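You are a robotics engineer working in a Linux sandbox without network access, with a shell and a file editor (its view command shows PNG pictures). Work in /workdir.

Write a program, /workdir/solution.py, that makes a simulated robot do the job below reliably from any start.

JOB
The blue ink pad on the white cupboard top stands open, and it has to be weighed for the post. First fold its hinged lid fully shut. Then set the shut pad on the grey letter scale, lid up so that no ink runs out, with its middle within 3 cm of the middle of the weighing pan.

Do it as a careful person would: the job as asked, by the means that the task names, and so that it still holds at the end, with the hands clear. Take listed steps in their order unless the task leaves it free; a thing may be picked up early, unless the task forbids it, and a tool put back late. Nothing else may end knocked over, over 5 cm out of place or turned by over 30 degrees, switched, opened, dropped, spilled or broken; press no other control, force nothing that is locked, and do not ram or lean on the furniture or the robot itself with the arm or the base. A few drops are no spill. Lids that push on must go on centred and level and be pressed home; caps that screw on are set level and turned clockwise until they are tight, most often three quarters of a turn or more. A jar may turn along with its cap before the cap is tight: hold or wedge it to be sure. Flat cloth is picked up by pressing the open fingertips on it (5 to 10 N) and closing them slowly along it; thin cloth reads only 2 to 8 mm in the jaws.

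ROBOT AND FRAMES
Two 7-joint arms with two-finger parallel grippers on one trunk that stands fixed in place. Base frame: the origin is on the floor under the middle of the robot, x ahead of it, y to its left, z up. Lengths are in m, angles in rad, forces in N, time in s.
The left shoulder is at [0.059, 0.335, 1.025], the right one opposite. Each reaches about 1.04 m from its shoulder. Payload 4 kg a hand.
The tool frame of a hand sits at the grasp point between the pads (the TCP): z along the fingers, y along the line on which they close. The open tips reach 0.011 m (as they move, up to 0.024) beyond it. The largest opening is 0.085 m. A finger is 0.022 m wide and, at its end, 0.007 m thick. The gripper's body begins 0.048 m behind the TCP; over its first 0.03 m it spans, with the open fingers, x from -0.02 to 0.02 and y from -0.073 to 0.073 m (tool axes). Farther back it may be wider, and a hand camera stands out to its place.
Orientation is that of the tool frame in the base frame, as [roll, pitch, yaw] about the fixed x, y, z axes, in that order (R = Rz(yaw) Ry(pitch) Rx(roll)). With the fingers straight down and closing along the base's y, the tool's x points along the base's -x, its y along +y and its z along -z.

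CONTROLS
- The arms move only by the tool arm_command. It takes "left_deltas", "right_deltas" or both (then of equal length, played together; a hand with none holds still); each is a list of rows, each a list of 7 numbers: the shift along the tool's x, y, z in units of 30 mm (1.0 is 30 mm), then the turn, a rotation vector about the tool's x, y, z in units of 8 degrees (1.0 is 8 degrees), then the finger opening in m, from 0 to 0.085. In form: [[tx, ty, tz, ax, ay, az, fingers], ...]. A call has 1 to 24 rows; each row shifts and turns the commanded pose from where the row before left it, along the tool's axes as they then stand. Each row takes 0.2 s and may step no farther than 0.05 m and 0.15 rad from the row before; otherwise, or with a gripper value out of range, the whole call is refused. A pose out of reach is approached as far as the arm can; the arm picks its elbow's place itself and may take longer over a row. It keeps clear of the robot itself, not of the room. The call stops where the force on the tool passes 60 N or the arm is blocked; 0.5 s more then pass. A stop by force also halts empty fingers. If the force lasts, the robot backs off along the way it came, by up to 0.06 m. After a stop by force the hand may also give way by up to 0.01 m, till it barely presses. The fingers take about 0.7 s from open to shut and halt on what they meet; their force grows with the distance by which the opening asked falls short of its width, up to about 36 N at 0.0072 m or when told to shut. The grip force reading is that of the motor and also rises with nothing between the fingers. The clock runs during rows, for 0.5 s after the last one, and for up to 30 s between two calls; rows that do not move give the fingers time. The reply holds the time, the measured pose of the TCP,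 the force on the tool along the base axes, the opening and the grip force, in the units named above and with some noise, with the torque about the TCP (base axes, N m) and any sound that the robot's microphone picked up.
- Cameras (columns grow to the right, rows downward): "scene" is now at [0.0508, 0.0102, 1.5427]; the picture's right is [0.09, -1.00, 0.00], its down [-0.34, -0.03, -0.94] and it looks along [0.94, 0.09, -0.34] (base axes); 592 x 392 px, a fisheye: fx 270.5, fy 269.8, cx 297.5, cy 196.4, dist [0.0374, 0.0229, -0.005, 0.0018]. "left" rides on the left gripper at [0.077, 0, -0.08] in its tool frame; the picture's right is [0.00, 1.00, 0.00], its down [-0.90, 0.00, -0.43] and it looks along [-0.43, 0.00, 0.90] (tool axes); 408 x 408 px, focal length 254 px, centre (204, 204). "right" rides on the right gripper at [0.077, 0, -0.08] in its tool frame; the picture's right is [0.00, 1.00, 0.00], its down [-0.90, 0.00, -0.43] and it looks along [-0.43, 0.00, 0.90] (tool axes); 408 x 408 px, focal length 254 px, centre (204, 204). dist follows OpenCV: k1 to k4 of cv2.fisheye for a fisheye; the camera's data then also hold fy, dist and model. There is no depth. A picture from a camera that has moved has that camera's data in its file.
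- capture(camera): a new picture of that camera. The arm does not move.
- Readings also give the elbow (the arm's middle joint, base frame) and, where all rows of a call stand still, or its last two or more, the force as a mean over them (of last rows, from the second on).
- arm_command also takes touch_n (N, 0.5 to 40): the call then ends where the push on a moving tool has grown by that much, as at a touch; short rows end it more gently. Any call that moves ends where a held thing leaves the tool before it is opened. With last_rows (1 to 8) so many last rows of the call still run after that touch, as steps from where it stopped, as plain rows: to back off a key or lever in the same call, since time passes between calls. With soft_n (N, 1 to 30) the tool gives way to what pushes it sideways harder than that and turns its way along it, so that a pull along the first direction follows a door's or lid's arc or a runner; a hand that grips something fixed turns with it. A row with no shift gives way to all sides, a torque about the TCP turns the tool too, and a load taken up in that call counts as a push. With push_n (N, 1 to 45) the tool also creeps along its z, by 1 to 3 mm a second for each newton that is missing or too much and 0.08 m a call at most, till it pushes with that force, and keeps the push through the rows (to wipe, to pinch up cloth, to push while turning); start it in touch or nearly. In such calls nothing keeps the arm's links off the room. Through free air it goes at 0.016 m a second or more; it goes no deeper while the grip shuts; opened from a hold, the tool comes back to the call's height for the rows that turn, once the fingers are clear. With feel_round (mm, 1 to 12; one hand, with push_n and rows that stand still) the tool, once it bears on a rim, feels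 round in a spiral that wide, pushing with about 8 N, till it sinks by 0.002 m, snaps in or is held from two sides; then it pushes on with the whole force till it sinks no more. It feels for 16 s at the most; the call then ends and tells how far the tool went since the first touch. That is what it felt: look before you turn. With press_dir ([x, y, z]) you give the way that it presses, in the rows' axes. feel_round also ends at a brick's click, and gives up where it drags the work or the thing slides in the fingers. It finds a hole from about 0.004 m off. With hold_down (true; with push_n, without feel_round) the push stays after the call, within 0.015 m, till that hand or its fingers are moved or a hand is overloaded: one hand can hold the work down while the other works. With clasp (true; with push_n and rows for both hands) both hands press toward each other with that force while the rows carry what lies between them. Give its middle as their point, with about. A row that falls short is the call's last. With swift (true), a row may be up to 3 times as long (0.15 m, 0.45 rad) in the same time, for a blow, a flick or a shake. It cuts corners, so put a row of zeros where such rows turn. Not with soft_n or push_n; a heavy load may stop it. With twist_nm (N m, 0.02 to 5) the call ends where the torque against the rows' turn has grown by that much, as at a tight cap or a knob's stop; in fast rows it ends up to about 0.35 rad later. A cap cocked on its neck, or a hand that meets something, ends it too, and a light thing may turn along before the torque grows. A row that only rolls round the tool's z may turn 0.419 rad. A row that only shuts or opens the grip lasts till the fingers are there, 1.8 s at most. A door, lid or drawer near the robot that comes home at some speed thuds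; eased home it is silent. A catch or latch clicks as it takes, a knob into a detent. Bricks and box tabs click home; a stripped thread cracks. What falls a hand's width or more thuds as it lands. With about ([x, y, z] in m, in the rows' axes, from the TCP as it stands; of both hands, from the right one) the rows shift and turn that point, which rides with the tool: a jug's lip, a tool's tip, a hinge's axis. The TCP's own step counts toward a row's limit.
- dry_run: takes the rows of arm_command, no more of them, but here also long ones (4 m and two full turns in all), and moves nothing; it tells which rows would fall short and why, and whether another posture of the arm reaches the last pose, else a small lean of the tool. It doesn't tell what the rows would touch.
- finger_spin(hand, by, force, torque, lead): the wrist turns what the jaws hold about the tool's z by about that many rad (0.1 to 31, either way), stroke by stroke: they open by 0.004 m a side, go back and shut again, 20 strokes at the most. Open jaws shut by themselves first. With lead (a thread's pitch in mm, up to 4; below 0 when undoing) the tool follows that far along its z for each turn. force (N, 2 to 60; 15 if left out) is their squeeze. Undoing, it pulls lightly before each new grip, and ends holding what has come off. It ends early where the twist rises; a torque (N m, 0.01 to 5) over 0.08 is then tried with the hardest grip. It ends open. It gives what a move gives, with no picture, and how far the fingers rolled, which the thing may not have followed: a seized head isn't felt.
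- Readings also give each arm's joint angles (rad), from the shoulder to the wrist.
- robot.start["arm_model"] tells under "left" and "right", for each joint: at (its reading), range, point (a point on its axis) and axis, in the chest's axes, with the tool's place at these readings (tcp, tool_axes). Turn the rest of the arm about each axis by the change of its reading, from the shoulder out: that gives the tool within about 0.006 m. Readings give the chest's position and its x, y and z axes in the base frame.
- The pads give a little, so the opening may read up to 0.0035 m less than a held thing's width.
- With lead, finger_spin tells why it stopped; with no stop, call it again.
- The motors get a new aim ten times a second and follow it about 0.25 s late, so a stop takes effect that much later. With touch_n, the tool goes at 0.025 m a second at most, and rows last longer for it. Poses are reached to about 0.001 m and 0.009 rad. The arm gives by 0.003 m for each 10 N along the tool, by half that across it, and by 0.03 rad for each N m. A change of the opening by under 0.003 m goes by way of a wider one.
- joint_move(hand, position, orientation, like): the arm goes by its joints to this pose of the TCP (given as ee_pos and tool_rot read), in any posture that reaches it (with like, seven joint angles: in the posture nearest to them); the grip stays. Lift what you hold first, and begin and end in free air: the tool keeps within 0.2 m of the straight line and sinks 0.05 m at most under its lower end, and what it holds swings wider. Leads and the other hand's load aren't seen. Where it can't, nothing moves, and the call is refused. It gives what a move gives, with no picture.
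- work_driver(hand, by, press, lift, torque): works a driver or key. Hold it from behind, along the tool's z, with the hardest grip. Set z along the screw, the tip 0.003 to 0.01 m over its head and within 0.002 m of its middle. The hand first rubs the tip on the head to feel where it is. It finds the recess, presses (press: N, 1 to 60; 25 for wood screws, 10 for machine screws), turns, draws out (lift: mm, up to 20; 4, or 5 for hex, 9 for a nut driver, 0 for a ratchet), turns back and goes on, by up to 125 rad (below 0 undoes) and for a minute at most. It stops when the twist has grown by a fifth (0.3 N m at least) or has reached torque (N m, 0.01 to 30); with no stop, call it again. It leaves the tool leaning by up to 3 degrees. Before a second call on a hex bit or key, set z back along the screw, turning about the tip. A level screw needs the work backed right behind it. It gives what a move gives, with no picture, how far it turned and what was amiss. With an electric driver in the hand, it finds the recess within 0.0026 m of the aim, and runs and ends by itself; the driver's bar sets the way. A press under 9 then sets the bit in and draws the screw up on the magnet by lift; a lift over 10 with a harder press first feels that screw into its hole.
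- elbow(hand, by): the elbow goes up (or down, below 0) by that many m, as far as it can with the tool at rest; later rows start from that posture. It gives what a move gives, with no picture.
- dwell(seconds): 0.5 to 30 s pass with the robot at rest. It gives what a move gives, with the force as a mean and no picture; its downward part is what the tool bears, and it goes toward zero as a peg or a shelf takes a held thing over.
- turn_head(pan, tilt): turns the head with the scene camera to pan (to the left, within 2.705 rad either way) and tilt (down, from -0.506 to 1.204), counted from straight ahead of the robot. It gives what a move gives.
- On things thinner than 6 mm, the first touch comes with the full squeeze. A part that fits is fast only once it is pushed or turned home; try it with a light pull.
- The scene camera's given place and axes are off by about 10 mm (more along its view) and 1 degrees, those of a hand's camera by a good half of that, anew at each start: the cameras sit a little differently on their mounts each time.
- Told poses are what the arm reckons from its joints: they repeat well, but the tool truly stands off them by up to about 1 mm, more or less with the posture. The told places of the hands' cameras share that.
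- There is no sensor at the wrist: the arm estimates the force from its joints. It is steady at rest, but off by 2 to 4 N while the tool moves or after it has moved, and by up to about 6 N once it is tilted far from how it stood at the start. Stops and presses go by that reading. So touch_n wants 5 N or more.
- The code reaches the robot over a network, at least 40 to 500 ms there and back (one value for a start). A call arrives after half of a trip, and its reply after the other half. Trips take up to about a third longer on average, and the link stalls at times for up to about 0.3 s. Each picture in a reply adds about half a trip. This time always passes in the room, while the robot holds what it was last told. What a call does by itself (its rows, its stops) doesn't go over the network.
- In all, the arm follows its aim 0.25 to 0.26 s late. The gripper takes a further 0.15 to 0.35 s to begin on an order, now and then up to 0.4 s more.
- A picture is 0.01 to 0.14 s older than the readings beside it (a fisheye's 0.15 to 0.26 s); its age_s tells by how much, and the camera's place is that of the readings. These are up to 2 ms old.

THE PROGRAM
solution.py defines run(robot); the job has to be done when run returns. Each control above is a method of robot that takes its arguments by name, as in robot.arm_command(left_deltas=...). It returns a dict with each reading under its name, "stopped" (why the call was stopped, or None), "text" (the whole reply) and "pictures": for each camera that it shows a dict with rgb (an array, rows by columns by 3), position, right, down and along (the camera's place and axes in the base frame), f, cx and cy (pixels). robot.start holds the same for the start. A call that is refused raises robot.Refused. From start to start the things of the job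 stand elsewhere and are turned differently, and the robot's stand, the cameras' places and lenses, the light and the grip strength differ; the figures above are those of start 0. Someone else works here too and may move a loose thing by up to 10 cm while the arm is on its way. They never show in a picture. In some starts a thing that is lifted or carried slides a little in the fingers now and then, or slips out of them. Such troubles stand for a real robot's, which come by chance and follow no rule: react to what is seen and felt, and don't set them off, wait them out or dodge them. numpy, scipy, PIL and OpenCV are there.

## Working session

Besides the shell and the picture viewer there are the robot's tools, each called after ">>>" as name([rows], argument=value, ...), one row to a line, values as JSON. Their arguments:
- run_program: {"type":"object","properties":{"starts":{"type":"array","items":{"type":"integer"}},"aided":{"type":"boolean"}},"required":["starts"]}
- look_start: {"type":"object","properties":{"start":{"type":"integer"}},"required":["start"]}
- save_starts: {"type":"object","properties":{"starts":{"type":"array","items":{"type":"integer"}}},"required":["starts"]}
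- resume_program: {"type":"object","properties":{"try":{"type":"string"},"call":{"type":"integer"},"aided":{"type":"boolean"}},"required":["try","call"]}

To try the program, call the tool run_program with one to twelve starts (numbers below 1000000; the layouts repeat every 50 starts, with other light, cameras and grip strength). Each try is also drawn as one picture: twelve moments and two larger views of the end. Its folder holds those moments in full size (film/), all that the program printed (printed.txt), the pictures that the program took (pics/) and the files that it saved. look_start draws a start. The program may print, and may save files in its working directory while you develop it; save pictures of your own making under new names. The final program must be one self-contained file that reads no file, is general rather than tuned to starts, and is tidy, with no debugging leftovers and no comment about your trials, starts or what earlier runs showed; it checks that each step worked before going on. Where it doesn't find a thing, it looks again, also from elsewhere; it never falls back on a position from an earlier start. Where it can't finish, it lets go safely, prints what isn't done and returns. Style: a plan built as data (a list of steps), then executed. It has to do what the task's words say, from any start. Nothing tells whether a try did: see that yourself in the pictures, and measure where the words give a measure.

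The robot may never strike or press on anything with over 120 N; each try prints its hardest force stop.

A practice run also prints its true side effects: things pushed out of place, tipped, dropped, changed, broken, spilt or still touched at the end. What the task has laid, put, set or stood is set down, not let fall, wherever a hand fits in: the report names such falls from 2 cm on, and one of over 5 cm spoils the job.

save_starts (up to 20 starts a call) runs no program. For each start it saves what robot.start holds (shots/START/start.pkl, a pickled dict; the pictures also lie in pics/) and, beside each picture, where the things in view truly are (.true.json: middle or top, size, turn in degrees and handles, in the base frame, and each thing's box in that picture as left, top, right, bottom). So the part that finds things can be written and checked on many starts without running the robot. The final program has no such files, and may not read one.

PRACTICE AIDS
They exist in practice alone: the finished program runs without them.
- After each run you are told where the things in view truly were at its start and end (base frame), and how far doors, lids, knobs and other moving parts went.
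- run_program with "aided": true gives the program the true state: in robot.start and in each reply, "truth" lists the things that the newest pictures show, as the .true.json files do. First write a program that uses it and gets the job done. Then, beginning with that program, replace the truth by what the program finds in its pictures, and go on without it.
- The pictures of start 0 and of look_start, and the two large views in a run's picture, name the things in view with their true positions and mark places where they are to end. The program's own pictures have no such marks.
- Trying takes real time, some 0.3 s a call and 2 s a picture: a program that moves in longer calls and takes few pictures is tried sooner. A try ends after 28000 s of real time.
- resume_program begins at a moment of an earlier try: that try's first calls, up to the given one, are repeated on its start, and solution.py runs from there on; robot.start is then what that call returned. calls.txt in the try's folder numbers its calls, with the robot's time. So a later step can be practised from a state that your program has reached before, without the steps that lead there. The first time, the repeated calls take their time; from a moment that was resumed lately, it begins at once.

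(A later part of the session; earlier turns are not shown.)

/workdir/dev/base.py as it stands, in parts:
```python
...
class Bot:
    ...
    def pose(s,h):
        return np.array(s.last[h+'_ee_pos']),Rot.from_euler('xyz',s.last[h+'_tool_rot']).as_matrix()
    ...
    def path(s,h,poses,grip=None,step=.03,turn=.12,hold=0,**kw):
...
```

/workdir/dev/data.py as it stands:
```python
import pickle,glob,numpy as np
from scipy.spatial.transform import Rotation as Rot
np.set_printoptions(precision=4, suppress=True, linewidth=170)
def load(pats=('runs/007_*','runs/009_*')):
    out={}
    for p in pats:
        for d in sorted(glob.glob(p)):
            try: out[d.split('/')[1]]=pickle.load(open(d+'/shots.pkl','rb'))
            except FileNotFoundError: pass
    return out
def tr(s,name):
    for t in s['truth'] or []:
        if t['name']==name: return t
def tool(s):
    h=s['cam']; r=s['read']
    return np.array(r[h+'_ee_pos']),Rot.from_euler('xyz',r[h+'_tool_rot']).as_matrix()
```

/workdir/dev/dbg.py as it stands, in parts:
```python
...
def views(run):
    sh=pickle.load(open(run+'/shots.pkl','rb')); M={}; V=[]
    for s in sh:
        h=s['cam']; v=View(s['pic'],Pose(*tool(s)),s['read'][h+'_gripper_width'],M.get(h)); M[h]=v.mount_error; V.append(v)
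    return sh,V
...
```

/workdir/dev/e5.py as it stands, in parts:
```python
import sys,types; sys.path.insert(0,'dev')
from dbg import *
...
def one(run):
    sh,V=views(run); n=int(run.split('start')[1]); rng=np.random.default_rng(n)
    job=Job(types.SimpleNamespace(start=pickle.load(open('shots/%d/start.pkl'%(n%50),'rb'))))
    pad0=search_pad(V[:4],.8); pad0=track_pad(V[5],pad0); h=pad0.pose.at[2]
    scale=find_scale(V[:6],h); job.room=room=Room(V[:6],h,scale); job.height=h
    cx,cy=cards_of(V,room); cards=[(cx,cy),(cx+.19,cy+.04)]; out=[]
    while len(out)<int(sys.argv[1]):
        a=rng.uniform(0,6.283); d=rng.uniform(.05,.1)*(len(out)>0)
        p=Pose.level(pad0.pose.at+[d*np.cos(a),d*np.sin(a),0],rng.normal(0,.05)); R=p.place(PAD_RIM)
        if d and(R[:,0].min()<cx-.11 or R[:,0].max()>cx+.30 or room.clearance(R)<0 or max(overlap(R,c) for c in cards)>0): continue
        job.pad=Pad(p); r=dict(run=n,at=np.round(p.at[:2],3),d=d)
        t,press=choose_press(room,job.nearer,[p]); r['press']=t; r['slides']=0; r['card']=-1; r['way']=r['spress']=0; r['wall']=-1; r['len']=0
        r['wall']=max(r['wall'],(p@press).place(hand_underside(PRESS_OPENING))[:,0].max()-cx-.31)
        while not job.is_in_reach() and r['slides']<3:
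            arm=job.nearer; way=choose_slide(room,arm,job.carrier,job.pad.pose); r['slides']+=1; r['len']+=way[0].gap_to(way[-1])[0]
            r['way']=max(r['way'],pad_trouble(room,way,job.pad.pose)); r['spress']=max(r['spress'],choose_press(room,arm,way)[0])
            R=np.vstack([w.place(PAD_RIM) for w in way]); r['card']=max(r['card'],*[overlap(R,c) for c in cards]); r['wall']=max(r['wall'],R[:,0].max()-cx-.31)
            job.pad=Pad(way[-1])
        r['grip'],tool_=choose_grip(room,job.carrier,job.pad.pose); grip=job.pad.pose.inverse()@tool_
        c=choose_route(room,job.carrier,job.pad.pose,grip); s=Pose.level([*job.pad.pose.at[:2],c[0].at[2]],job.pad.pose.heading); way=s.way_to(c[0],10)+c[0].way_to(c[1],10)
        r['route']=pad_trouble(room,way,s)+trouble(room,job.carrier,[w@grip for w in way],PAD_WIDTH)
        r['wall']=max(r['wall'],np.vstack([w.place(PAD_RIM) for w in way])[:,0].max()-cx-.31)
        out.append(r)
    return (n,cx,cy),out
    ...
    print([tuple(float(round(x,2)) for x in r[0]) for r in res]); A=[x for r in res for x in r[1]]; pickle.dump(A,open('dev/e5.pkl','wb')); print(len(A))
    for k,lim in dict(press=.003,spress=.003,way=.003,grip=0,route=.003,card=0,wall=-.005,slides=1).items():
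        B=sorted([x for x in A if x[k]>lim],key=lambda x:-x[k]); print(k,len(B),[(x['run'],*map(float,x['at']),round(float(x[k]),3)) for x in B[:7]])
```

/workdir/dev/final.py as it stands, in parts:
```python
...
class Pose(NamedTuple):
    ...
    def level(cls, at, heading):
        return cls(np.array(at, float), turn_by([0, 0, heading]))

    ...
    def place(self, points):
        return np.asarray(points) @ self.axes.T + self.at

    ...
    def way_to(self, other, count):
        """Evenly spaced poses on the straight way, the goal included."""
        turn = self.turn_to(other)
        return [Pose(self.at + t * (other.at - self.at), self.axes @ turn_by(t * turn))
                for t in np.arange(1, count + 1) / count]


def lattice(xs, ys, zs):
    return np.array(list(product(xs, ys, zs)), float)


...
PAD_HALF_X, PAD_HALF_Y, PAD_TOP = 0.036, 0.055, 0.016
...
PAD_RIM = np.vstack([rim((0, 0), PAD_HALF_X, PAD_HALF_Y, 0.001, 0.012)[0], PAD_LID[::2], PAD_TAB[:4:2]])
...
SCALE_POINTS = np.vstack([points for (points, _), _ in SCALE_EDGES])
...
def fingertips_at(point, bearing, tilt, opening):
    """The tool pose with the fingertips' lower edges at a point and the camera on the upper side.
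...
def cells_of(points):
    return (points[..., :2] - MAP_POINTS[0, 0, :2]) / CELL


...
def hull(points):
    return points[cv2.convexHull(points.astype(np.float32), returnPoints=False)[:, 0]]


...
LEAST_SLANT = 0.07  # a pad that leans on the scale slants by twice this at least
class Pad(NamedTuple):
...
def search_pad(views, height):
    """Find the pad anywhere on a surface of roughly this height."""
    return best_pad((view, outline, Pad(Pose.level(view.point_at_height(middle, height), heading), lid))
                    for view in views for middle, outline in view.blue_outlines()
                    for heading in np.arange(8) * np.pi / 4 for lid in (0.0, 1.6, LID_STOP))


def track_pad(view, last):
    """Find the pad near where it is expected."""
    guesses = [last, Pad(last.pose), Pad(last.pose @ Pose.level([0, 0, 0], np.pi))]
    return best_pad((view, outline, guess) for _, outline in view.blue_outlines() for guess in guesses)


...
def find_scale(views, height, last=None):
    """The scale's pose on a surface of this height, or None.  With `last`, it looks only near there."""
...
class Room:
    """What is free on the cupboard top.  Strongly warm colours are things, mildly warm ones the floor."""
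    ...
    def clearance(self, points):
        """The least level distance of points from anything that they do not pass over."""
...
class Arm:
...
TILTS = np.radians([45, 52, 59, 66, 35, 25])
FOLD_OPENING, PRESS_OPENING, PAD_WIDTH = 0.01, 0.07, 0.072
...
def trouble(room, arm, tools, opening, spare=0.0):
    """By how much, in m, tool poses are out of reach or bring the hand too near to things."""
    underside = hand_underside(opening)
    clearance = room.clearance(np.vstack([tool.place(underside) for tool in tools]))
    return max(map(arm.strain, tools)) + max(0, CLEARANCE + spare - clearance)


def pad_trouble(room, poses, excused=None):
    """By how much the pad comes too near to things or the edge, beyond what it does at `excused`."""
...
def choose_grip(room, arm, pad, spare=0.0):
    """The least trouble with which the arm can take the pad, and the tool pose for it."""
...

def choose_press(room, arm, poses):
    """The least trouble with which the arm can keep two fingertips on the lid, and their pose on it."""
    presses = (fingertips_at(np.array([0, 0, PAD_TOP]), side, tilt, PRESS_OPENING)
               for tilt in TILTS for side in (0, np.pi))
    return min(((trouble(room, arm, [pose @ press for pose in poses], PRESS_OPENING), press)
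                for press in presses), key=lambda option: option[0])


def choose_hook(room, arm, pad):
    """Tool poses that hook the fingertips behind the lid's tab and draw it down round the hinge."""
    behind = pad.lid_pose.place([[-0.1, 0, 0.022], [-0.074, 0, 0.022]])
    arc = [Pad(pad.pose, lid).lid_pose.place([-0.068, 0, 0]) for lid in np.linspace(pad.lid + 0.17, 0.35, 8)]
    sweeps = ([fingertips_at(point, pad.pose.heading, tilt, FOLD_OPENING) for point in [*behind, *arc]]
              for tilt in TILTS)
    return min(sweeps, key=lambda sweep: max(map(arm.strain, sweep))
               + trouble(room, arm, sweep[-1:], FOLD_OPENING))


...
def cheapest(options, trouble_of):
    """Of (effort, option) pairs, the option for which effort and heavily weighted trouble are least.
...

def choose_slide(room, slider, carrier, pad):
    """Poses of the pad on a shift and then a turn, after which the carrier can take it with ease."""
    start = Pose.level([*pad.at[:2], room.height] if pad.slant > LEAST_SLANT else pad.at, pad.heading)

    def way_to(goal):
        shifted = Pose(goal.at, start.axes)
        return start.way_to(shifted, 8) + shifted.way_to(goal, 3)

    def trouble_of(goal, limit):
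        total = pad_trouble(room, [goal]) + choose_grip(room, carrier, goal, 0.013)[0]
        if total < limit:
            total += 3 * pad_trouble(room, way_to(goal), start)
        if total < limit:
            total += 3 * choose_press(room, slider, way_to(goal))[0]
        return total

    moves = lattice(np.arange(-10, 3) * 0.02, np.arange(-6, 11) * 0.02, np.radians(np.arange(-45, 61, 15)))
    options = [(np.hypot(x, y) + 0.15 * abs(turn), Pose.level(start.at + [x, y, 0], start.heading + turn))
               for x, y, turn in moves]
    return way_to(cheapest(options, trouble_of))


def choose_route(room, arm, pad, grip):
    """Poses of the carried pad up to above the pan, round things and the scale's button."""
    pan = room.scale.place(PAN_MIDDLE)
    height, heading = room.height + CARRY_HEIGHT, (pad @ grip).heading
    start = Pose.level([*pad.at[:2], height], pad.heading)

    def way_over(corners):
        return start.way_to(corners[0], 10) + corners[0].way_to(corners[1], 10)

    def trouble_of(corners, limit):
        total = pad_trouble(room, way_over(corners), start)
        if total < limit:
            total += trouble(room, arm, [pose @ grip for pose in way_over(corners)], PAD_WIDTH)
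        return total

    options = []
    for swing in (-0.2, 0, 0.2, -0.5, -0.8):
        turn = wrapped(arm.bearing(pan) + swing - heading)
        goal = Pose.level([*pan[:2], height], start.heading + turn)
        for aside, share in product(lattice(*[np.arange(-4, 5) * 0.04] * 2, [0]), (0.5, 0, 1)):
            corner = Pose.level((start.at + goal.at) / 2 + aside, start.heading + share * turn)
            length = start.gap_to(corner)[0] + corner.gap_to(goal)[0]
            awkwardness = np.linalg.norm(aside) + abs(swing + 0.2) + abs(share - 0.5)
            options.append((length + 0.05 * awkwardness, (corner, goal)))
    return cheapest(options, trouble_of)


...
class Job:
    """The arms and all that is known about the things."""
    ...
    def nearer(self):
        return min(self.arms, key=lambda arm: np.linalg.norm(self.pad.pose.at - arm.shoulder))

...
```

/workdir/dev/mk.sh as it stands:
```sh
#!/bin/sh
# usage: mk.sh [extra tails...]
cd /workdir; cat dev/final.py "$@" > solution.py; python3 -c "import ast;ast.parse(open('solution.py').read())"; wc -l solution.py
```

View /workdir/pics/v.png

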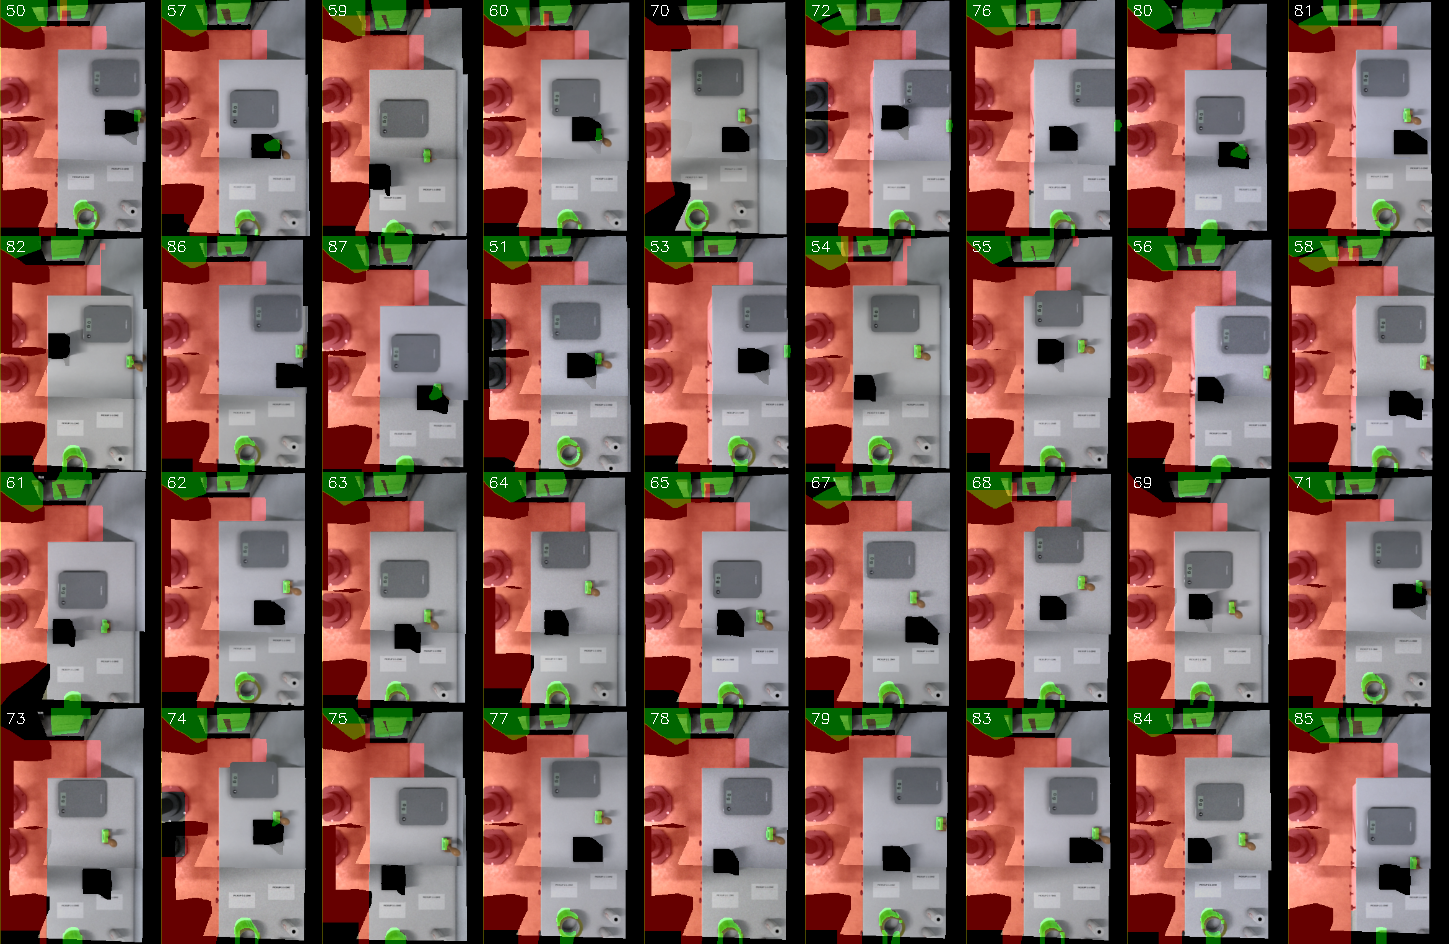

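```bash
cd /workdir; sed -i 's/Pool(8)/Pool(2)/' dev/e5.py; export OMP_NUM_THREADS=1 OPENBLAS_NUM_THREADS=1; time python3 dev/e5.py 12
```

```text
[(50.0, 0.74, -0.31), (57.0, 0.74, -0.36), (59.0, 0.69, -0.41), (60.0, 0.74, -0.36), (70.0, 0.59, -0.26), (72.0, 0.79, -0.36), (76.0, 0.79, -0.36), (80.0, 0.74, -0.41), (81.0, 0.79, -0.31), (82.0, 0.69, -0.36), (86.0, 0.74, -0.31), (87.0, 0.74, -0.41), (51.0, 0.74, -0.31), (53.0, 0.79, -0.31), (54.0, 0.69, -0.31), (55.0, 0.74, -0.36), (56.0, 0.79, -0.41), (58.0, 0.79, -0.36), (61.0, 0.69, -0.41), (62.0, 0.74, -0.31), (63.0, 0.69, -0.36), (64.0, 0.69, -0.36), (65.0, 0.74, -0.36), (67.0, 0.74, -0.36), (68.0, 0.74, -0.36), (69.0, 0.69, -0.36), (71.0, 0.74, -0.31), (73.0, 0.69, -0.41), (74.0, 0.74, -0.36), (75.0, 0.69, -0.41), (77.0, 0.74, -0.31), (78.0, 0.74, -0.36), (79.0, 0.74, -0.31), (83.0, 0.74, -0.36), (84.0, 0.74, -0.31), (85.0, 0.79, -0.41)]
432
press 9 [(60, 0.912, -0.063, 0.025), (87, 0.897, -0.196, 0.025), (74, 0.899, 0.041, 0.021), (67, 0.911, -0.124, 0.017), (60, 0.89, -0.076, 0.016), (60, 0.916, -0.077, 0.014), (81, 0.993, -0.098, 0.012)]
spress 4 [(60, 0.912, -0.063, 0.013), (87, 0.897, -0.196, 0.009), (74, 0.899, 0.041, 0.007), (60, 0.916, -0.077, 0.007)]
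way 5 [(74, 0.899, 0.041, 0.023), (87, 0.897, -0.196, 0.022), (60, 0.916, -0.077, 0.022), (60, 0.912, -0.063, 0.014), (60, 0.89, -0.076, 0.013)]
grip 0 []
route 0 []
card 1 [(59, 0.684, -0.313, 0.004)]
wall 0 []
slides 0 []
real	3m18.111s
user	5m45.561s
sys	0m5.683s
```

```bash
cd /workdir; cp dev/final.py dev/final_v3.py; python3 - <<'E'
s=open('dev/final.py').read()
old=s[s.index("def choose_press("):s.index("def choose_hook(")]
new='''def choose_press(room, arm, poses):
    """The least trouble with which the arm can keep two fingertips on the lid, and their pose on it."""
    options = []
    for swing, tilt, side in product((0, 0.4, -0.4, 0.8, -0.8), TILTS, (0, np.pi)):
        press = fingertips_at(np.array([0, 0, PAD_TOP]), side + swing, tilt, PRESS_OPENING)
        options.append((trouble(room, arm, [pose @ press for pose in poses], PRESS_OPENING), press))
        if options[-1][0] == 0:
            break
    return min(options, key=lambda option: option[0])


'''
open('dev/final.py','w').write(s.replace(old,new))
E
cp dev/e5.pkl dev/e5_old.pkl; export OMP_NUM_THREADS=1 OPENBLAS_NUM_THREADS=1; time python3 dev/e5.py 12 | tail -n +2
```

```text
432
press 5 [(74, 0.899, 0.041, 0.01), (60, 0.912, -0.063, 0.01), (87, 0.897, -0.196, 0.008), (60, 0.916, -0.077, 0.007), (60, 0.89, -0.076, 0.006)]
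spress 3 [(74, 0.899, 0.041, 0.007), (60, 0.916, -0.077, 0.004), (60, 0.912, -0.063, 0.003)]
way 5 [(74, 0.899, 0.041, 0.023), (87, 0.897, -0.196, 0.022), (60, 0.916, -0.077, 0.022), (60, 0.912, -0.063, 0.014), (60, 0.89, -0.076, 0.013)]
grip 0 []
route 0 []
card 1 [(59, 0.684, -0.313, 0.004)]
wall 0 []
slides 0 []
real	4m31.699s
user	6m35.406s
sys	0m7.272s
```

```bash
cd /workdir; python3 - <<'E'
s=open('dev/final.py').read()
old=s[s.index("def choose_slide("):s.index("def choose_route(")]
new='''def choose_slide(room, slider, carrier, pad):
    """Poses of the pad on a shift and then a turn, after which the carrier can take it with ease.

    The shift is straight, or goes sideways first to get round something.
    """
    start = Pose.level([*pad.at[:2], room.height] if pad.slant > LEAST_SLANT else pad.at, pad.heading)

    def way_over(corner, goal):
        shifted = Pose(goal.at, start.axes)
        return start.way_to(corner, 5) + corner.way_to(shifted, 5) + shifted.way_to(goal, 3)

    def trouble_of(corners, limit):
        total = pad_trouble(room, corners[1:]) + choose_grip(room, carrier, corners[1], 0.013)[0]
        if total < limit:
            total += 3 * pad_trouble(room, way_over(*corners), start)
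        if total < limit:
            total += 3 * choose_press(room, slider, way_over(*corners))[0]
        return total

    options = []
    for x, y, turn in lattice(np.arange(-10, 3) * 0.02, np.arange(-6, 11) * 0.02, np.arange(-3, 5) * np.pi / 12):
        goal = Pose.level(start.at + [x, y, 0], start.heading + turn)
        for shift, length in (([x / 2, y / 2, 0], np.hypot(x, y)), ([0, y, 0], abs(x) + abs(y) + 0.01)):
            options.append((length + 0.15 * abs(turn), (Pose(start.at + shift, start.axes), goal)))
    return way_over(*cheapest(options, trouble_of))


'''
open('dev/final.py','w').write(s.replace(old,new))
e=open('dev/e5.py').read()
e=e.replace("arm=job.nearer; way=choose_slide(room,arm,job.carrier,job.pad.pose);","arm=job.nearer; t0=time.process_time(); way=choose_slide(room,arm,job.carrier,job.pad.pose); r['time']=max(r['time'],time.process_time()-t0);").replace("r['len']=0","r['len']=0; r['time']=0").replace("import sys,types;","import sys,types,time;").replace("slides=1)","slides=1,time=5)")
open('dev/e5.py','w').write(e)
E
export OMP_NUM_THREADS=1 OPENBLAS_NUM_THREADS=1; time python3 dev/e5.py 12 | tail -n +2
```

```text
432
press 5 [(74, 0.899, 0.041, 0.01), (60, 0.912, -0.063, 0.01), (87, 0.897, -0.196, 0.008), (60, 0.916, -0.077, 0.007), (60, 0.89, -0.076, 0.006)]
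spress 4 [(60, 0.912, -0.063, 0.01), (74, 0.899, 0.041, 0.009), (60, 0.916, -0.077, 0.007), (60, 0.89, -0.076, 0.006)]
way 4 [(60, 0.916, -0.077, 0.022), (74, 0.899, 0.041, 0.022), (87, 0.897, -0.196, 0.022), (60, 0.912, -0.063, 0.014)]
grip 0 []
route 0 []
card 1 [(59, 0.684, -0.313, 0.004)]
wall 0 []
slides 0 []
time 4 [(74, 0.899, 0.041, 13.139), (60, 0.912, -0.063, 10.52), (60, 0.916, -0.077, 9.584), (87, 0.897, -0.196, 6.219)]
real	3m49.234s
user	7m5.345s
sys	0m6.477s
```

```bash
cd /workdir; cat > dev/e7.py <<'E'
import sys,types,time; sys.path.insert(0,'dev')
from dbg import *
ims=[]
for n,x,y in [(60,.916,-.077),(74,.899,.041),(87,.897,-.196),(60,.912,-.063)]:
    run=glob.glob('runs/01[234]_start%d'%n)[0]; sh,V=views(run)
    job=Job(types.SimpleNamespace(start=pickle.load(open('shots/%d/start.pkl'%(n%50),'rb'))))
    pad0=search_pad(V[:4],.8); pad0=track_pad(V[5],pad0); h=pad0.pose.at[2]
    scale=find_scale(V[:6],h); job.room=room=Room(V[:6],h,scale); job.height=h; job.pad=Pad(Pose.level([x,y,h],0))
    t0=time.process_time(); way=choose_slide(room,job.nearer,job.carrier,job.pad.pose); print(n,job.nearer.hand,way[4].at,way[-1].at,way[-1].heading,pad_trouble(room,way,job.pad.pose),time.process_time()-t0)
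    S=3; im=np.full(room.to_things.shape+(3,),230,np.uint8); im[room.to_floor<0]=(120,160,200); im[room.to_things<0]=(0,140,0); im=cv2.resize(im,None,fx=S,fy=S,interpolation=0)
    def poly(P,c): cv2.polylines(im,[np.round(hull(cells_of(P))*S).astype(np.int32)],True,c,1)
    poly(scale.place(SCALE_POINTS),(0,0,0)); poly(job.pad.pose.place(PAD_RIM),(255,0,0))
    for w in way: poly(w.place(PAD_RIM),(0,0,255) if w is way[-1] else (200,150,150))
    ims.append(im[::-1][400:1150,250:700])
cv2.imwrite('pics/v.png',np.hstack(ims))
E
python3 dev/e7.py
```

```text
60 right [ 0.826  -0.127   0.8013] [ 0.736  -0.177   0.8013] 0.26179938779914946 0.02258008581405624 9.230393190000001
74 left [0.799  0.041  0.7995] [0.699  0.041  0.7995] 0.0 0.02200000000000003 13.494687414999998
87 right [ 0.797  -0.246   0.7981] [ 0.697  -0.296   0.7981] 0.5235987755982987 0.023056400343884155 6.547315847
60 right [ 0.912  -0.103   0.8013] [ 0.772  -0.103   0.8013] 0.26179938779914946 0.013000000000000032 10.040171963000006
```

View /workdir/pics/v.png

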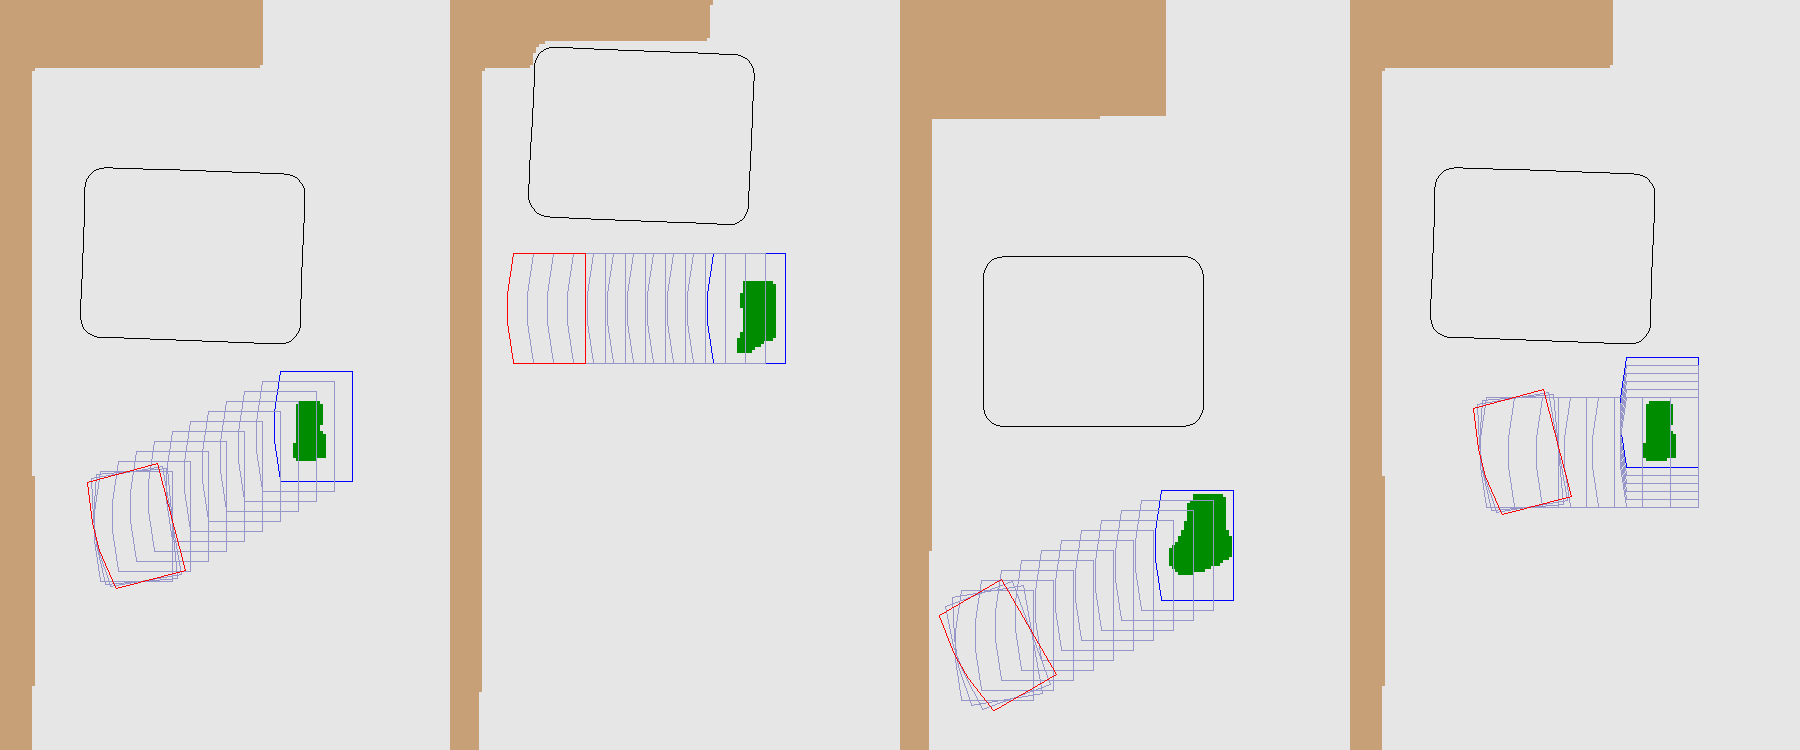

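```bash
cd /workdir; cp dev/final.py dev/final_v4.py; cp dev/final_v3.py dev/final.py; python3 - <<'E'
e=open('dev/e5.py').read()
e=e.replace("room.clearance(R)<0 or","room.clearance(np.vstack([R,p.place(lattice(np.linspace(-.03,.03,5),np.linspace(-.05,.05,7),[.008]))]))<0 or")
open('dev/e5.py','w').write(e)
E
export OMP_NUM_THREADS=1 OPENBLAS_NUM_THREADS=1; time python3 dev/e5.py 24 | tail -n +2
```

```text
864
press 4 [(67, 0.911, -0.124, 0.017), (81, 0.993, -0.098, 0.012), (81, 0.991, -0.091, 0.012), (67, 0.899, -0.127, 0.009)]
spress 0 []
way 0 []
grip 0 []
route 0 []
card 4 [(70, 0.846, -0.114, 0.025), (70, 0.815, -0.092, 0.004), (59, 0.684, -0.313, 0.004), (78, 0.706, -0.262, 0.003)]
wall 0 []
slides 0 []
time 0 []
real	4m41.084s
user	8m9.692s
sys	0m6.894s
```

```bash
cd /workdir; python3 - <<'E'
s=open('dev/final.py').read(); v=open('dev/final_v4.py').read()
cut=lambda t:t[t.index("def choose_press("):t.index("def choose_hook(")]
open('dev/final.py','w').write(s.replace(cut(s),cut(v)))
E
diff dev/final.py dev/final_v3.py; awk 'length>110' dev/final.py; dev/mk.sh dev/tail.py
```

```text
614,620c614,617
<     options = []
<     for swing, tilt, side in product((0, 0.4, -0.4, 0.8, -0.8), TILTS, (0, np.pi)):
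<         press = fingertips_at(np.array([0, 0, PAD_TOP]), side + swing, tilt, PRESS_OPENING)
<         options.append((trouble(room, arm, [pose @ press for pose in poses], PRESS_OPENING), press))
<         if options[-1][0] == 0:
<             break
<     return min(options, key=lambda option: option[0])
---
>     presses = (fingertips_at(np.array([0, 0, PAD_TOP]), side, tilt, PRESS_OPENING)
>                for tilt in TILTS for side in (0, np.pi))
>     return min(((trouble(room, arm, [pose @ press for pose in poses], PRESS_OPENING), press)
>                 for press in presses), key=lambda option: option[0])
1092 solution.py
```

>>> run_program(starts=[88,89,100,102,107,109,110,116,120,122,132,136])

```text
start 88: the program ran to its end; ended at 144 s after 77 calls; force stops 0; side effects: none; picture: runs/025_start88/film.png
truly, at the start (base frame, m): ink pad lid middle [0.849, -0.134, 0.848], turned to 95.1 degrees (shut 0.0, open 170.0); ink pad middle [0.804, -0.134, 0.807], turned -90.0 degrees; letter scale pan top [0.856, 0.071, 0.818], turned -90.0 degrees; letter scale tare button middle [0.752, 0.016, 0.819], slid to -0.0 (shut 0.0, open 0.002)
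truly, at the end (base frame, m): ink pad lid middle [0.857, 0.074, 0.833], turned to -0.0 degrees (shut 0.0, open 170.0); ink pad middle [0.857, 0.075, 0.825], turned -29.0 degrees; letter scale pan top [0.856, 0.071, 0.818], turned -90.0 degrees; pickup card middle [0.79, -0.36, 0.8], turned 0.0 degrees; new tape roll middle [0.808, -0.51, 0.824], turned 0.0 degrees
truly, parts that move: ink pad lid turns from 0 (shut) to 170 (open) degrees: 95.1 at the start, -0 to 95.1 on the way, -0 at the end; letter scale tare button slides from 0 (shut) to 2 (open) mm: -0 at the start, -0 to -0 on the way, -0 at the end; top supply cupboard drawer slides from 0 (shut) to 308 (open) mm: 0 at the start, 0 to 0 on the way, 0 at the end; left supply cupboard door turns from 0 (shut) to 108 (open) degrees: 0 at the start, 0 to 0 on the way, 0 at the end
Done: the pad is shut and lies 2 mm from the middle of the pan.

start 89: the program ran to its end; ended at 119 s after 74 calls; force stops 0; side effects: none; picture: runs/025_start89/film.png
truly, at the start (base frame, m): ink pad lid middle [0.897, -0.089, 0.848], turned to 95.1 degrees (shut 0.0, open 170.0); ink pad middle [0.852, -0.089, 0.807], turned -90.0 degrees; letter scale pan top [0.906, 0.14, 0.818], turned -90.0 degrees
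truly, at the end (base frame, m): ink pad lid middle [0.908, 0.142, 0.833], turned to -0.0 degrees (shut 0.0, open 170.0); ink pad middle [0.908, 0.142, 0.825], turned -24.0 degrees; letter scale pan top [0.906, 0.14, 0.818], turned -90.0 degrees; pickup card middle [0.79, -0.36, 0.8], turned 0.0 degrees; new tape roll middle [0.808, -0.51, 0.824], turned 0.0 degrees
truly, parts that move: ink pad lid turns from 0 (shut) to 170 (open) degrees: 95.1 at the start, -0 to 95.1 on the way, -0 at the end; letter scale tare button slides from 0 (shut) to 2 (open) mm: -0 at the start, -0 to -0 on the way, -0 at the end; top supply cupboard drawer slides from 0 (shut) to 308 (open) mm: 0 at the start, 0 to 0 on the way, 0 at the end; left supply cupboard door turns from 0 (shut) to 108 (open) degrees: 0 at the start, 0 to 0 on the way, 0 at the end
Done: the pad is shut and lies 0 mm from the middle of the pan.

start 100: the program ran to its end; ended at 142 s after 85 calls; force stops 0; side effects: none; picture: runs/025_start100/film.png
truly, at the start (base frame, m): ink pad lid middle [0.938, -0.023, 0.848], turned to 95.1 degrees (shut 0.0, open 170.0); ink pad middle [0.893, -0.023, 0.807], turned -90.0 degrees; letter scale pan top [0.913, 0.19, 0.818], turned -90.0 degrees; letter scale tare button middle [0.809, 0.135, 0.819], slid to -0.0 (shut 0.0, open 0.002); pickup card middle [0.74, -0.31, 0.8], turned 0.0 degrees
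truly, at the end (base frame, m): ink pad lid middle [0.914, 0.189, 0.833], turned to -0.0 degrees (shut 0.0, open 170.0); ink pad middle [0.914, 0.19, 0.825], turned -21.0 degrees; letter scale pan top [0.913, 0.19, 0.818], turned -90.0 degrees; new tape roll middle [0.758, -0.46, 0.824], turned 0.0 degrees; pickup card middle [0.74, -0.31, 0.8], turned 0.0 degrees; teaspoon middle [0.748, -0.565, 0.807], turned 3.0 degrees
truly, parts that move: ink pad lid turns from 0 (shut) to 170 (open) degrees: 95.1 at the start, -0 to 95.1 on the way, -0 at the end; letter scale tare button slides from 0 (shut) to 2 (open) mm: -0 at the start, -0 to -0 on the way, -0 at the end; top supply cupboard drawer slides from 0 (shut) to 308 (open) mm: 0 at the start, 0 to 0 on the way, 0 at the end
Done: the pad is shut and lies 2 mm from the middle of the pan.

start 102: the program ran to its end; ended at 120 s after 79 calls; force stops 0; side effects: none; picture: runs/025_start102/film.png
truly, at the start (base frame, m): ink pad lid middle [0.781, -0.154, 0.848], turned to 95.1 degrees (shut 0.0, open 170.0); ink pad middle [0.736, -0.154, 0.807], turned -90.0 degrees; letter scale pan top [0.756, 0.073, 0.818], turned -90.0 degrees; letter scale tare button middle [0.652, 0.018, 0.819], slid to -0.0 (shut 0.0, open 0.002); pickup card middle [0.69, -0.36, 0.8], turned 0.0 degrees; letter scale middle [0.738, 0.073, 0.809], turned -90.0 degrees; new tape roll middle [0.708, -0.51, 0.824], turned 0.0 degrees
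truly, at the end (base frame, m): ink pad lid middle [0.758, 0.074, 0.833], turned to -0.0 degrees (shut 0.0, open 170.0); ink pad middle [0.758, 0.075, 0.825], turned -32.0 degrees; letter scale pan top [0.756, 0.073, 0.818], turned -90.0 degrees; pickup card middle [0.69, -0.36, 0.8], turned 0.0 degrees; new tape roll middle [0.708, -0.51, 0.824], turned 0.0 degrees; teaspoon middle [0.698, -0.615, 0.807], turned 3.0 degrees; red-edged seal sticker middle [0.879, -0.472, 0.828], turned -82.0 degrees
truly, parts that move: ink pad lid turns from 0 (shut) to 170 (open) degrees: 95.1 at the start, -0 to 95.1 on the way, -0 at the end; letter scale tare button slides from 0 (shut) to 2 (open) mm: -0 at the start, -0 to -0 on the way, -0 at the end; top supply cupboard drawer slides from 0 (shut) to 308 (open) mm: 0 at the start, 0 to 0 on the way, 0 at the end; left supply cupboard door turns from 0 (shut) to 108 (open) degrees: 0 at the start, 0 to 0 on the way, 0 at the end
Done: the pad is shut and lies 1 mm from the middle of the pan.

start 107: the program ran to its end; ended at 117 s after 72 calls; force stops 0; side effects: none; picture: runs/025_start107/film.png
truly, at the start (base frame, m): ink pad lid middle [0.868, -0.138, 0.848], turned to 95.1 degrees (shut 0.0, open 170.0); ink pad middle [0.823, -0.138, 0.807], turned -90.0 degrees; letter scale pan top [0.806, 0.044, 0.818], turned -90.0 degrees; letter scale middle [0.788, 0.044, 0.809], turned -90.0 degrees
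truly, at the end (base frame, m): ink pad lid middle [0.808, 0.044, 0.833], turned to -0.0 degrees (shut 0.0, open 170.0); ink pad middle [0.809, 0.045, 0.825], turned -32.0 degrees; letter scale pan top [0.806, 0.044, 0.818], turned -90.0 degrees; pickup card middle [0.74, -0.36, 0.8], turned 0.0 degrees; new tape roll middle [0.758, -0.51, 0.824], turned 0.0 degrees
truly, parts that move: ink pad lid turns from 0 (shut) to 170 (open) degrees: 95.1 at the start, -0 to 95.1 on the way, -0 at the end; letter scale tare button slides from 0 (shut) to 2 (open) mm: -0 at the start, -0 to -0 on the way, -0 at the end; top supply cupboard drawer slides from 0 (shut) to 308 (open) mm: 0 at the start, 0 to 0 on the way, 0 at the end; left supply cupboard door turns from 0 (shut) to 108 (open) degrees: 0 at the start, 0 to 0 on the way, 0 at the end
Done: the pad is shut and lies 1 mm from the middle of the pan.

start 109: the program ran to its end; ended at 111 s after 66 calls; force stops 0; side effects: none; picture: runs/025_start109/film.png
truly, at the start (base frame, m): ink pad lid middle [0.663, -0.284, 0.848], turned to 95.1 degrees (shut 0.0, open 170.0); ink pad middle [0.618, -0.284, 0.807], turned -90.0 degrees; letter scale pan top [0.756, -0.004, 0.818], turned -90.0 degrees; letter scale tare button middle [0.652, -0.059, 0.819], slid to -0.0 (shut 0.0, open 0.002); letter scale middle [0.738, -0.004, 0.809], turned -90.0 degrees; new tape roll middle [0.708, -0.56, 0.824], turned 0.0 degrees; pickup card middle [0.69, -0.41, 0.8], turned 0.0 degrees; teaspoon middle [0.698, -0.665, 0.807], turned 3.0 degrees; mug middle [0.668, -0.77, 0.847], turned 100.0 degrees; rubber stamp middle [0.858, -0.184, 0.839], turned -90.0 degrees
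truly, at the end (base frame, m): ink pad lid middle [0.758, -0.002, 0.833], turned to -0.0 degrees (shut 0.0, open 170.0); ink pad middle [0.759, -0.001, 0.825], turned -37.0 degrees; letter scale pan top [0.756, -0.004, 0.818], turned -90.0 degrees; pickup card middle [0.69, -0.41, 0.8], turned 0.0 degrees; new tape roll middle [0.708, -0.56, 0.824], turned 0.0 degrees; letter scale tare button middle [0.652, -0.059, 0.819], slid to -0.0 (shut 0.0, open 0.002)
truly, parts that move: ink pad lid turns from 0 (shut) to 170 (open) degrees: 95.1 at the start, -0 to 95.1 on the way, -0 at the end; letter scale tare button slides from 0 (shut) to 2 (open) mm: -0 at the start, -0 to -0 on the way, -0 at the end; top supply cupboard drawer slides from 0 (shut) to 308 (open) mm: 0 at the start, 0 to 0 on the way, 0 at the end; left supply cupboard door turns from 0 (shut) to 108 (open) degrees: 0 at the start, 0 to 0 on the way, 0 at the end
Done: the pad is shut and lies 1 mm from the middle of the pan.

start 110: the program ran to its end; ended at 154 s after 95 calls; force stops 0; side effects: none; picture: runs/025_start110/film.png
truly, at the start (base frame, m): ink pad lid middle [0.862, -0.058, 0.848], turned to 95.1 degrees (shut 0.0, open 170.0); ink pad middle [0.817, -0.058, 0.807], turned -90.0 degrees; letter scale pan top [0.806, 0.095, 0.818], turned -90.0 degrees; pickup card middle [0.74, -0.36, 0.8], turned 0.0 degrees; letter scale tare button middle [0.702, 0.04, 0.819], slid to -0.0 (shut 0.0, open 0.002); new tape roll middle [0.758, -0.51, 0.824], turned 0.0 degrees; letter scale middle [0.788, 0.095, 0.809], turned -90.0 degrees
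truly, at the end (base frame, m): ink pad lid middle [0.808, 0.097, 0.833], turned to -0.0 degrees (shut 0.0, open 170.0); ink pad middle [0.808, 0.098, 0.825], turned -30.0 degrees; letter scale pan top [0.806, 0.095, 0.818], turned -90.0 degrees; pickup card middle [0.74, -0.36, 0.8], turned 0.0 degrees; new tape roll middle [0.758, -0.51, 0.824], turned 0.0 degrees
truly, parts that move: ink pad lid turns from 0 (shut) to 170 (open) degrees: 95.1 at the start, -0 to 95.1 on the way, -0 at the end; letter scale tare button slides from 0 (shut) to 2 (open) mm: -0 at the start, -0 to -0 on the way, -0 at the end; top supply cupboard drawer slides from 0 (shut) to 308 (open) mm: 0 at the start, 0 to 0 on the way, 0 at the end; left supply cupboard door turns from 0 (shut) to 108 (open) degrees: 0 at the start, 0 to 0 on the way, 0 at the end
Could not pick the pad up: the pad is not where it was expected.
Done: the pad is shut and lies 1 mm from the middle of the pan.

start 116: the program ran to its end; ended at 131 s after 77 calls; force stops 0; side effects: none; picture: runs/025_start116/film.png
truly, at the start (base frame, m): ink pad lid middle [0.923, -0.205, 0.848], turned to 95.1 degrees (shut 0.0, open 170.0); ink pad middle [0.878, -0.205, 0.807], turned -90.0 degrees; letter scale pan top [0.756, 0.08, 0.818], turned -90.0 degrees; letter scale tare button middle [0.652, 0.025, 0.819], slid to -0.0 (shut 0.0, open 0.002); letter scale middle [0.738, 0.08, 0.809], turned -90.0 degrees; rubber stamp middle [0.858, -0.1, 0.839], turned -90.0 degrees
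truly, at the end (base frame, m): ink pad lid middle [0.758, 0.082, 0.833], turned to -0.0 degrees (shut 0.0, open 170.0); ink pad middle [0.759, 0.082, 0.825], turned -31.0 degrees; letter scale pan top [0.756, 0.08, 0.818], turned -90.0 degrees; pickup card middle [0.69, -0.36, 0.8], turned 0.0 degrees; new tape roll middle [0.708, -0.51, 0.824], turned 0.0 degrees; teaspoon middle [0.698, -0.615, 0.807], turned 3.0 degrees; red-edged seal sticker middle [0.879, -0.472, 0.828], turned -82.0 degrees
truly, parts that move: ink pad lid turns from 0 (shut) to 170 (open) degrees: 95.1 at the start, -0 to 95.1 on the way, -0 at the end; letter scale tare button slides from 0 (shut) to 2 (open) mm: -0 at the start, -0 to -0 on the way, -0 at the end; top supply cupboard drawer slides from 0 (shut) to 308 (open) mm: 0 at the start, 0 to 0 on the way, 0 at the end; left supply cupboard door turns from 0 (shut) to 108 (open) degrees: 0 at the start, 0 to 0 on the way, 0 at the end
Done: the pad is shut and lies 1 mm from the middle of the pan.

start 120: the program ran to its end; ended at 128 s after 73 calls; force stops 0; side effects: none; picture: runs/025_start120/film.png
truly, at the start (base frame, m): ink pad lid middle [0.811, -0.106, 0.848], turned to 95.1 degrees (shut 0.0, open 170.0); ink pad middle [0.766, -0.106, 0.807], turned -90.0 degrees; letter scale pan top [0.72, 0.19, 0.818], turned -90.0 degrees; letter scale tare button middle [0.616, 0.135, 0.819], slid to -0.0 (shut 0.0, open 0.002); pickup card middle [0.59, -0.31, 0.8], turned 0.0 degrees; letter scale middle [0.702, 0.19, 0.809], turned -90.0 degrees; new tape roll middle [0.608, -0.46, 0.824], turned 0.0 degrees; pickup card middle [0.78, -0.27, 0.8], turned 0.0 degrees; teaspoon middle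 [0.598, -0.565, 0.807], turned 3.0 degrees; red-edged seal sticker middle [0.779, -0.422, 0.828], turned -82.0 degrees; rubber stamp middle [0.822, 0.01, 0.839], turned -90.0 degrees; full paper roll middle [0.798, -0.42, 0.828], turned -90.0 degrees
truly, at the end (base frame, m): ink pad lid middle [0.723, 0.191, 0.833], turned to -0.0 degrees (shut 0.0, open 170.0); ink pad middle [0.723, 0.192, 0.825], turned -24.0 degrees; letter scale pan top [0.72, 0.19, 0.818], turned -90.0 degrees; new tape roll middle [0.608, -0.46, 0.824], turned 0.0 degrees; pickup card middle [0.59, -0.31, 0.8], turned 0.0 degrees; red-edged seal sticker middle [0.779, -0.422, 0.828], turned -82.0 degrees; letter scale tare button middle [0.616, 0.135, 0.819], slid to -0.0 (shut 0.0, open 0.002); teaspoon middle [0.598, -0.565, 0.807], turned 3.0 degrees; letter scale middle [0.702, 0.19, 0.809], turned -90.0 degrees; full paper roll middle [0.798, -0.42, 0.828], turned -90.0 degrees; full paper roll middle [0.778, -0.51, 0.828], turned -60.0 degrees; pickup card middle [0.78, -0.27, 0.8], turned 0.0 degrees; mug middle [0.568, -0.67, 0.847], turned 100.0 degrees; lid middle [0.788, -0.7, 1.01], turned 0.0 degrees
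truly, parts that move: ink pad lid turns from 0 (shut) to 170 (open) degrees: 95.1 at the start, -0 to 95.1 on the way, -0 at the end; letter scale tare button slides from 0 (shut) to 2 (open) mm: -0 at the start, -0 to -0 on the way, -0 at the end; top supply cupboard drawer slides from 0 (shut) to 308 (open) mm: 0 at the start, 0 to 0 on the way, 0 at the end
Done: the pad is shut and lies 2 mm from the middle of the pan.

start 122: the program ran to its end; ended at 156 s after 81 calls; force stops 0; side effects: none; picture: runs/025_start122/film.png
truly, at the start (base frame, m): ink pad lid middle [0.802, -0.001, 0.848], turned to 95.1 degrees (shut 0.0, open 170.0); ink pad middle [0.757, -0.001, 0.807], turned -90.0 degrees; letter scale pan top [0.945, 0.14, 0.818], turned -90.0 degrees; letter scale tare button middle [0.841, 0.085, 0.819], slid to -0.0 (shut 0.0, open 0.002)
truly, at the end (base frame, m): ink pad lid middle [0.949, 0.14, 0.833], turned to -0.0 degrees (shut 0.0, open 170.0); ink pad middle [0.949, 0.141, 0.825], turned -12.0 degrees; letter scale pan top [0.945, 0.14, 0.818], turned -90.0 degrees; pickup card middle [0.79, -0.36, 0.8], turned 0.0 degrees; new tape roll middle [0.808, -0.51, 0.824], turned 0.0 degrees
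truly, parts that move: ink pad lid turns from 0 (shut) to 170 (open) degrees: 95.1 at the start, -0 to 95.1 on the way, -0 at the end; letter scale tare button slides from 0 (shut) to 2 (open) mm: -0 at the start, -0 to -0 on the way, -0 at the end; left supply cupboard door turns from 0 (shut) to 108 (open) degrees: 0 at the start, 0 to 0 on the way, 0 at the end
Done: the pad is shut and lies 3 mm from the middle of the pan.

start 132: the program ran to its end; ended at 146 s after 92 calls; force stops 0; side effects: none; picture: runs/025_start132/film.png
truly, at the start (base frame, m): ink pad lid middle [0.669, 0.035, 0.848], turned to 95.1 degrees (shut 0.0, open 170.0); ink pad middle [0.624, 0.035, 0.807], turned -90.0 degrees; letter scale pan top [0.878, 0.14, 0.818], turned -90.0 degrees; pickup card middle [0.69, -0.36, 0.8], turned 0.0 degrees
truly, at the end (base frame, m): ink pad lid middle [0.881, 0.143, 0.833], turned to -0.0 degrees (shut 0.0, open 170.0); ink pad middle [0.881, 0.144, 0.825], turned -1.0 degrees; letter scale pan top [0.878, 0.14, 0.818], turned -90.0 degrees; pickup card middle [0.69, -0.36, 0.8], turned 0.0 degrees; new tape roll middle [0.708, -0.51, 0.824], turned 0.0 degrees; teaspoon middle [0.698, -0.615, 0.807], turned 3.0 degrees; red-edged seal sticker middle [0.879, -0.472, 0.828], turned -82.0 degrees
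truly, parts that move: ink pad lid turns from 0 (shut) to 170 (open) degrees: 95.1 at the start, -0 to 95.1 on the way, -0 at the end; letter scale tare button slides from 0 (shut) to 2 (open) mm: -0 at the start, -0 to -0 on the way, -0 at the end; left supply cupboard door turns from 0 (shut) to 108 (open) degrees: 0 at the start, 0 to 0 on the way, 0 at the end
Could not pick the pad up: the pad is not where it was expected.
Done: the pad is shut and lies 2 mm from the middle of the pan.

start 136: the program ran to its end; ended at 142 s after 78 calls; force stops 0; side effects: none; picture: runs/025_start136/film.png
truly, at the start (base frame, m): ink pad lid middle [0.987, -0.107, 0.848], turned to 95.1 degrees (shut 0.0, open 170.0); ink pad middle [0.942, -0.107, 0.807], turned -90.0 degrees; letter scale pan top [0.915, 0.19, 0.818], turned -90.0 degrees
truly, at the end (base frame, m): ink pad lid middle [0.917, 0.192, 0.833], turned to -0.0 degrees (shut 0.0, open 170.0); ink pad middle [0.918, 0.193, 0.825], turned -21.0 degrees; letter scale pan top [0.915, 0.19, 0.818], turned -90.0 degrees; new tape roll middle [0.758, -0.46, 0.824], turned 0.0 degrees; pickup card middle [0.74, -0.31, 0.8], turned 0.0 degrees; teaspoon middle [0.748, -0.565, 0.807], turned 3.0 degrees
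truly, parts that move: ink pad lid turns from 0 (shut) to 170 (open) degrees: 95.1 at the start, -0 to 95.1 on the way, -0 at the end; letter scale tare button slides from 0 (shut) to 2 (open) mm: -0 at the start, -0 to -0 on the way, -0 at the end; top supply cupboard drawer slides from 0 (shut) to 308 (open) mm: 0 at the start, 0 to 0 on the way, 0 at the end
Done: the pad is shut and lies 1 mm from the middle of the pan.
```

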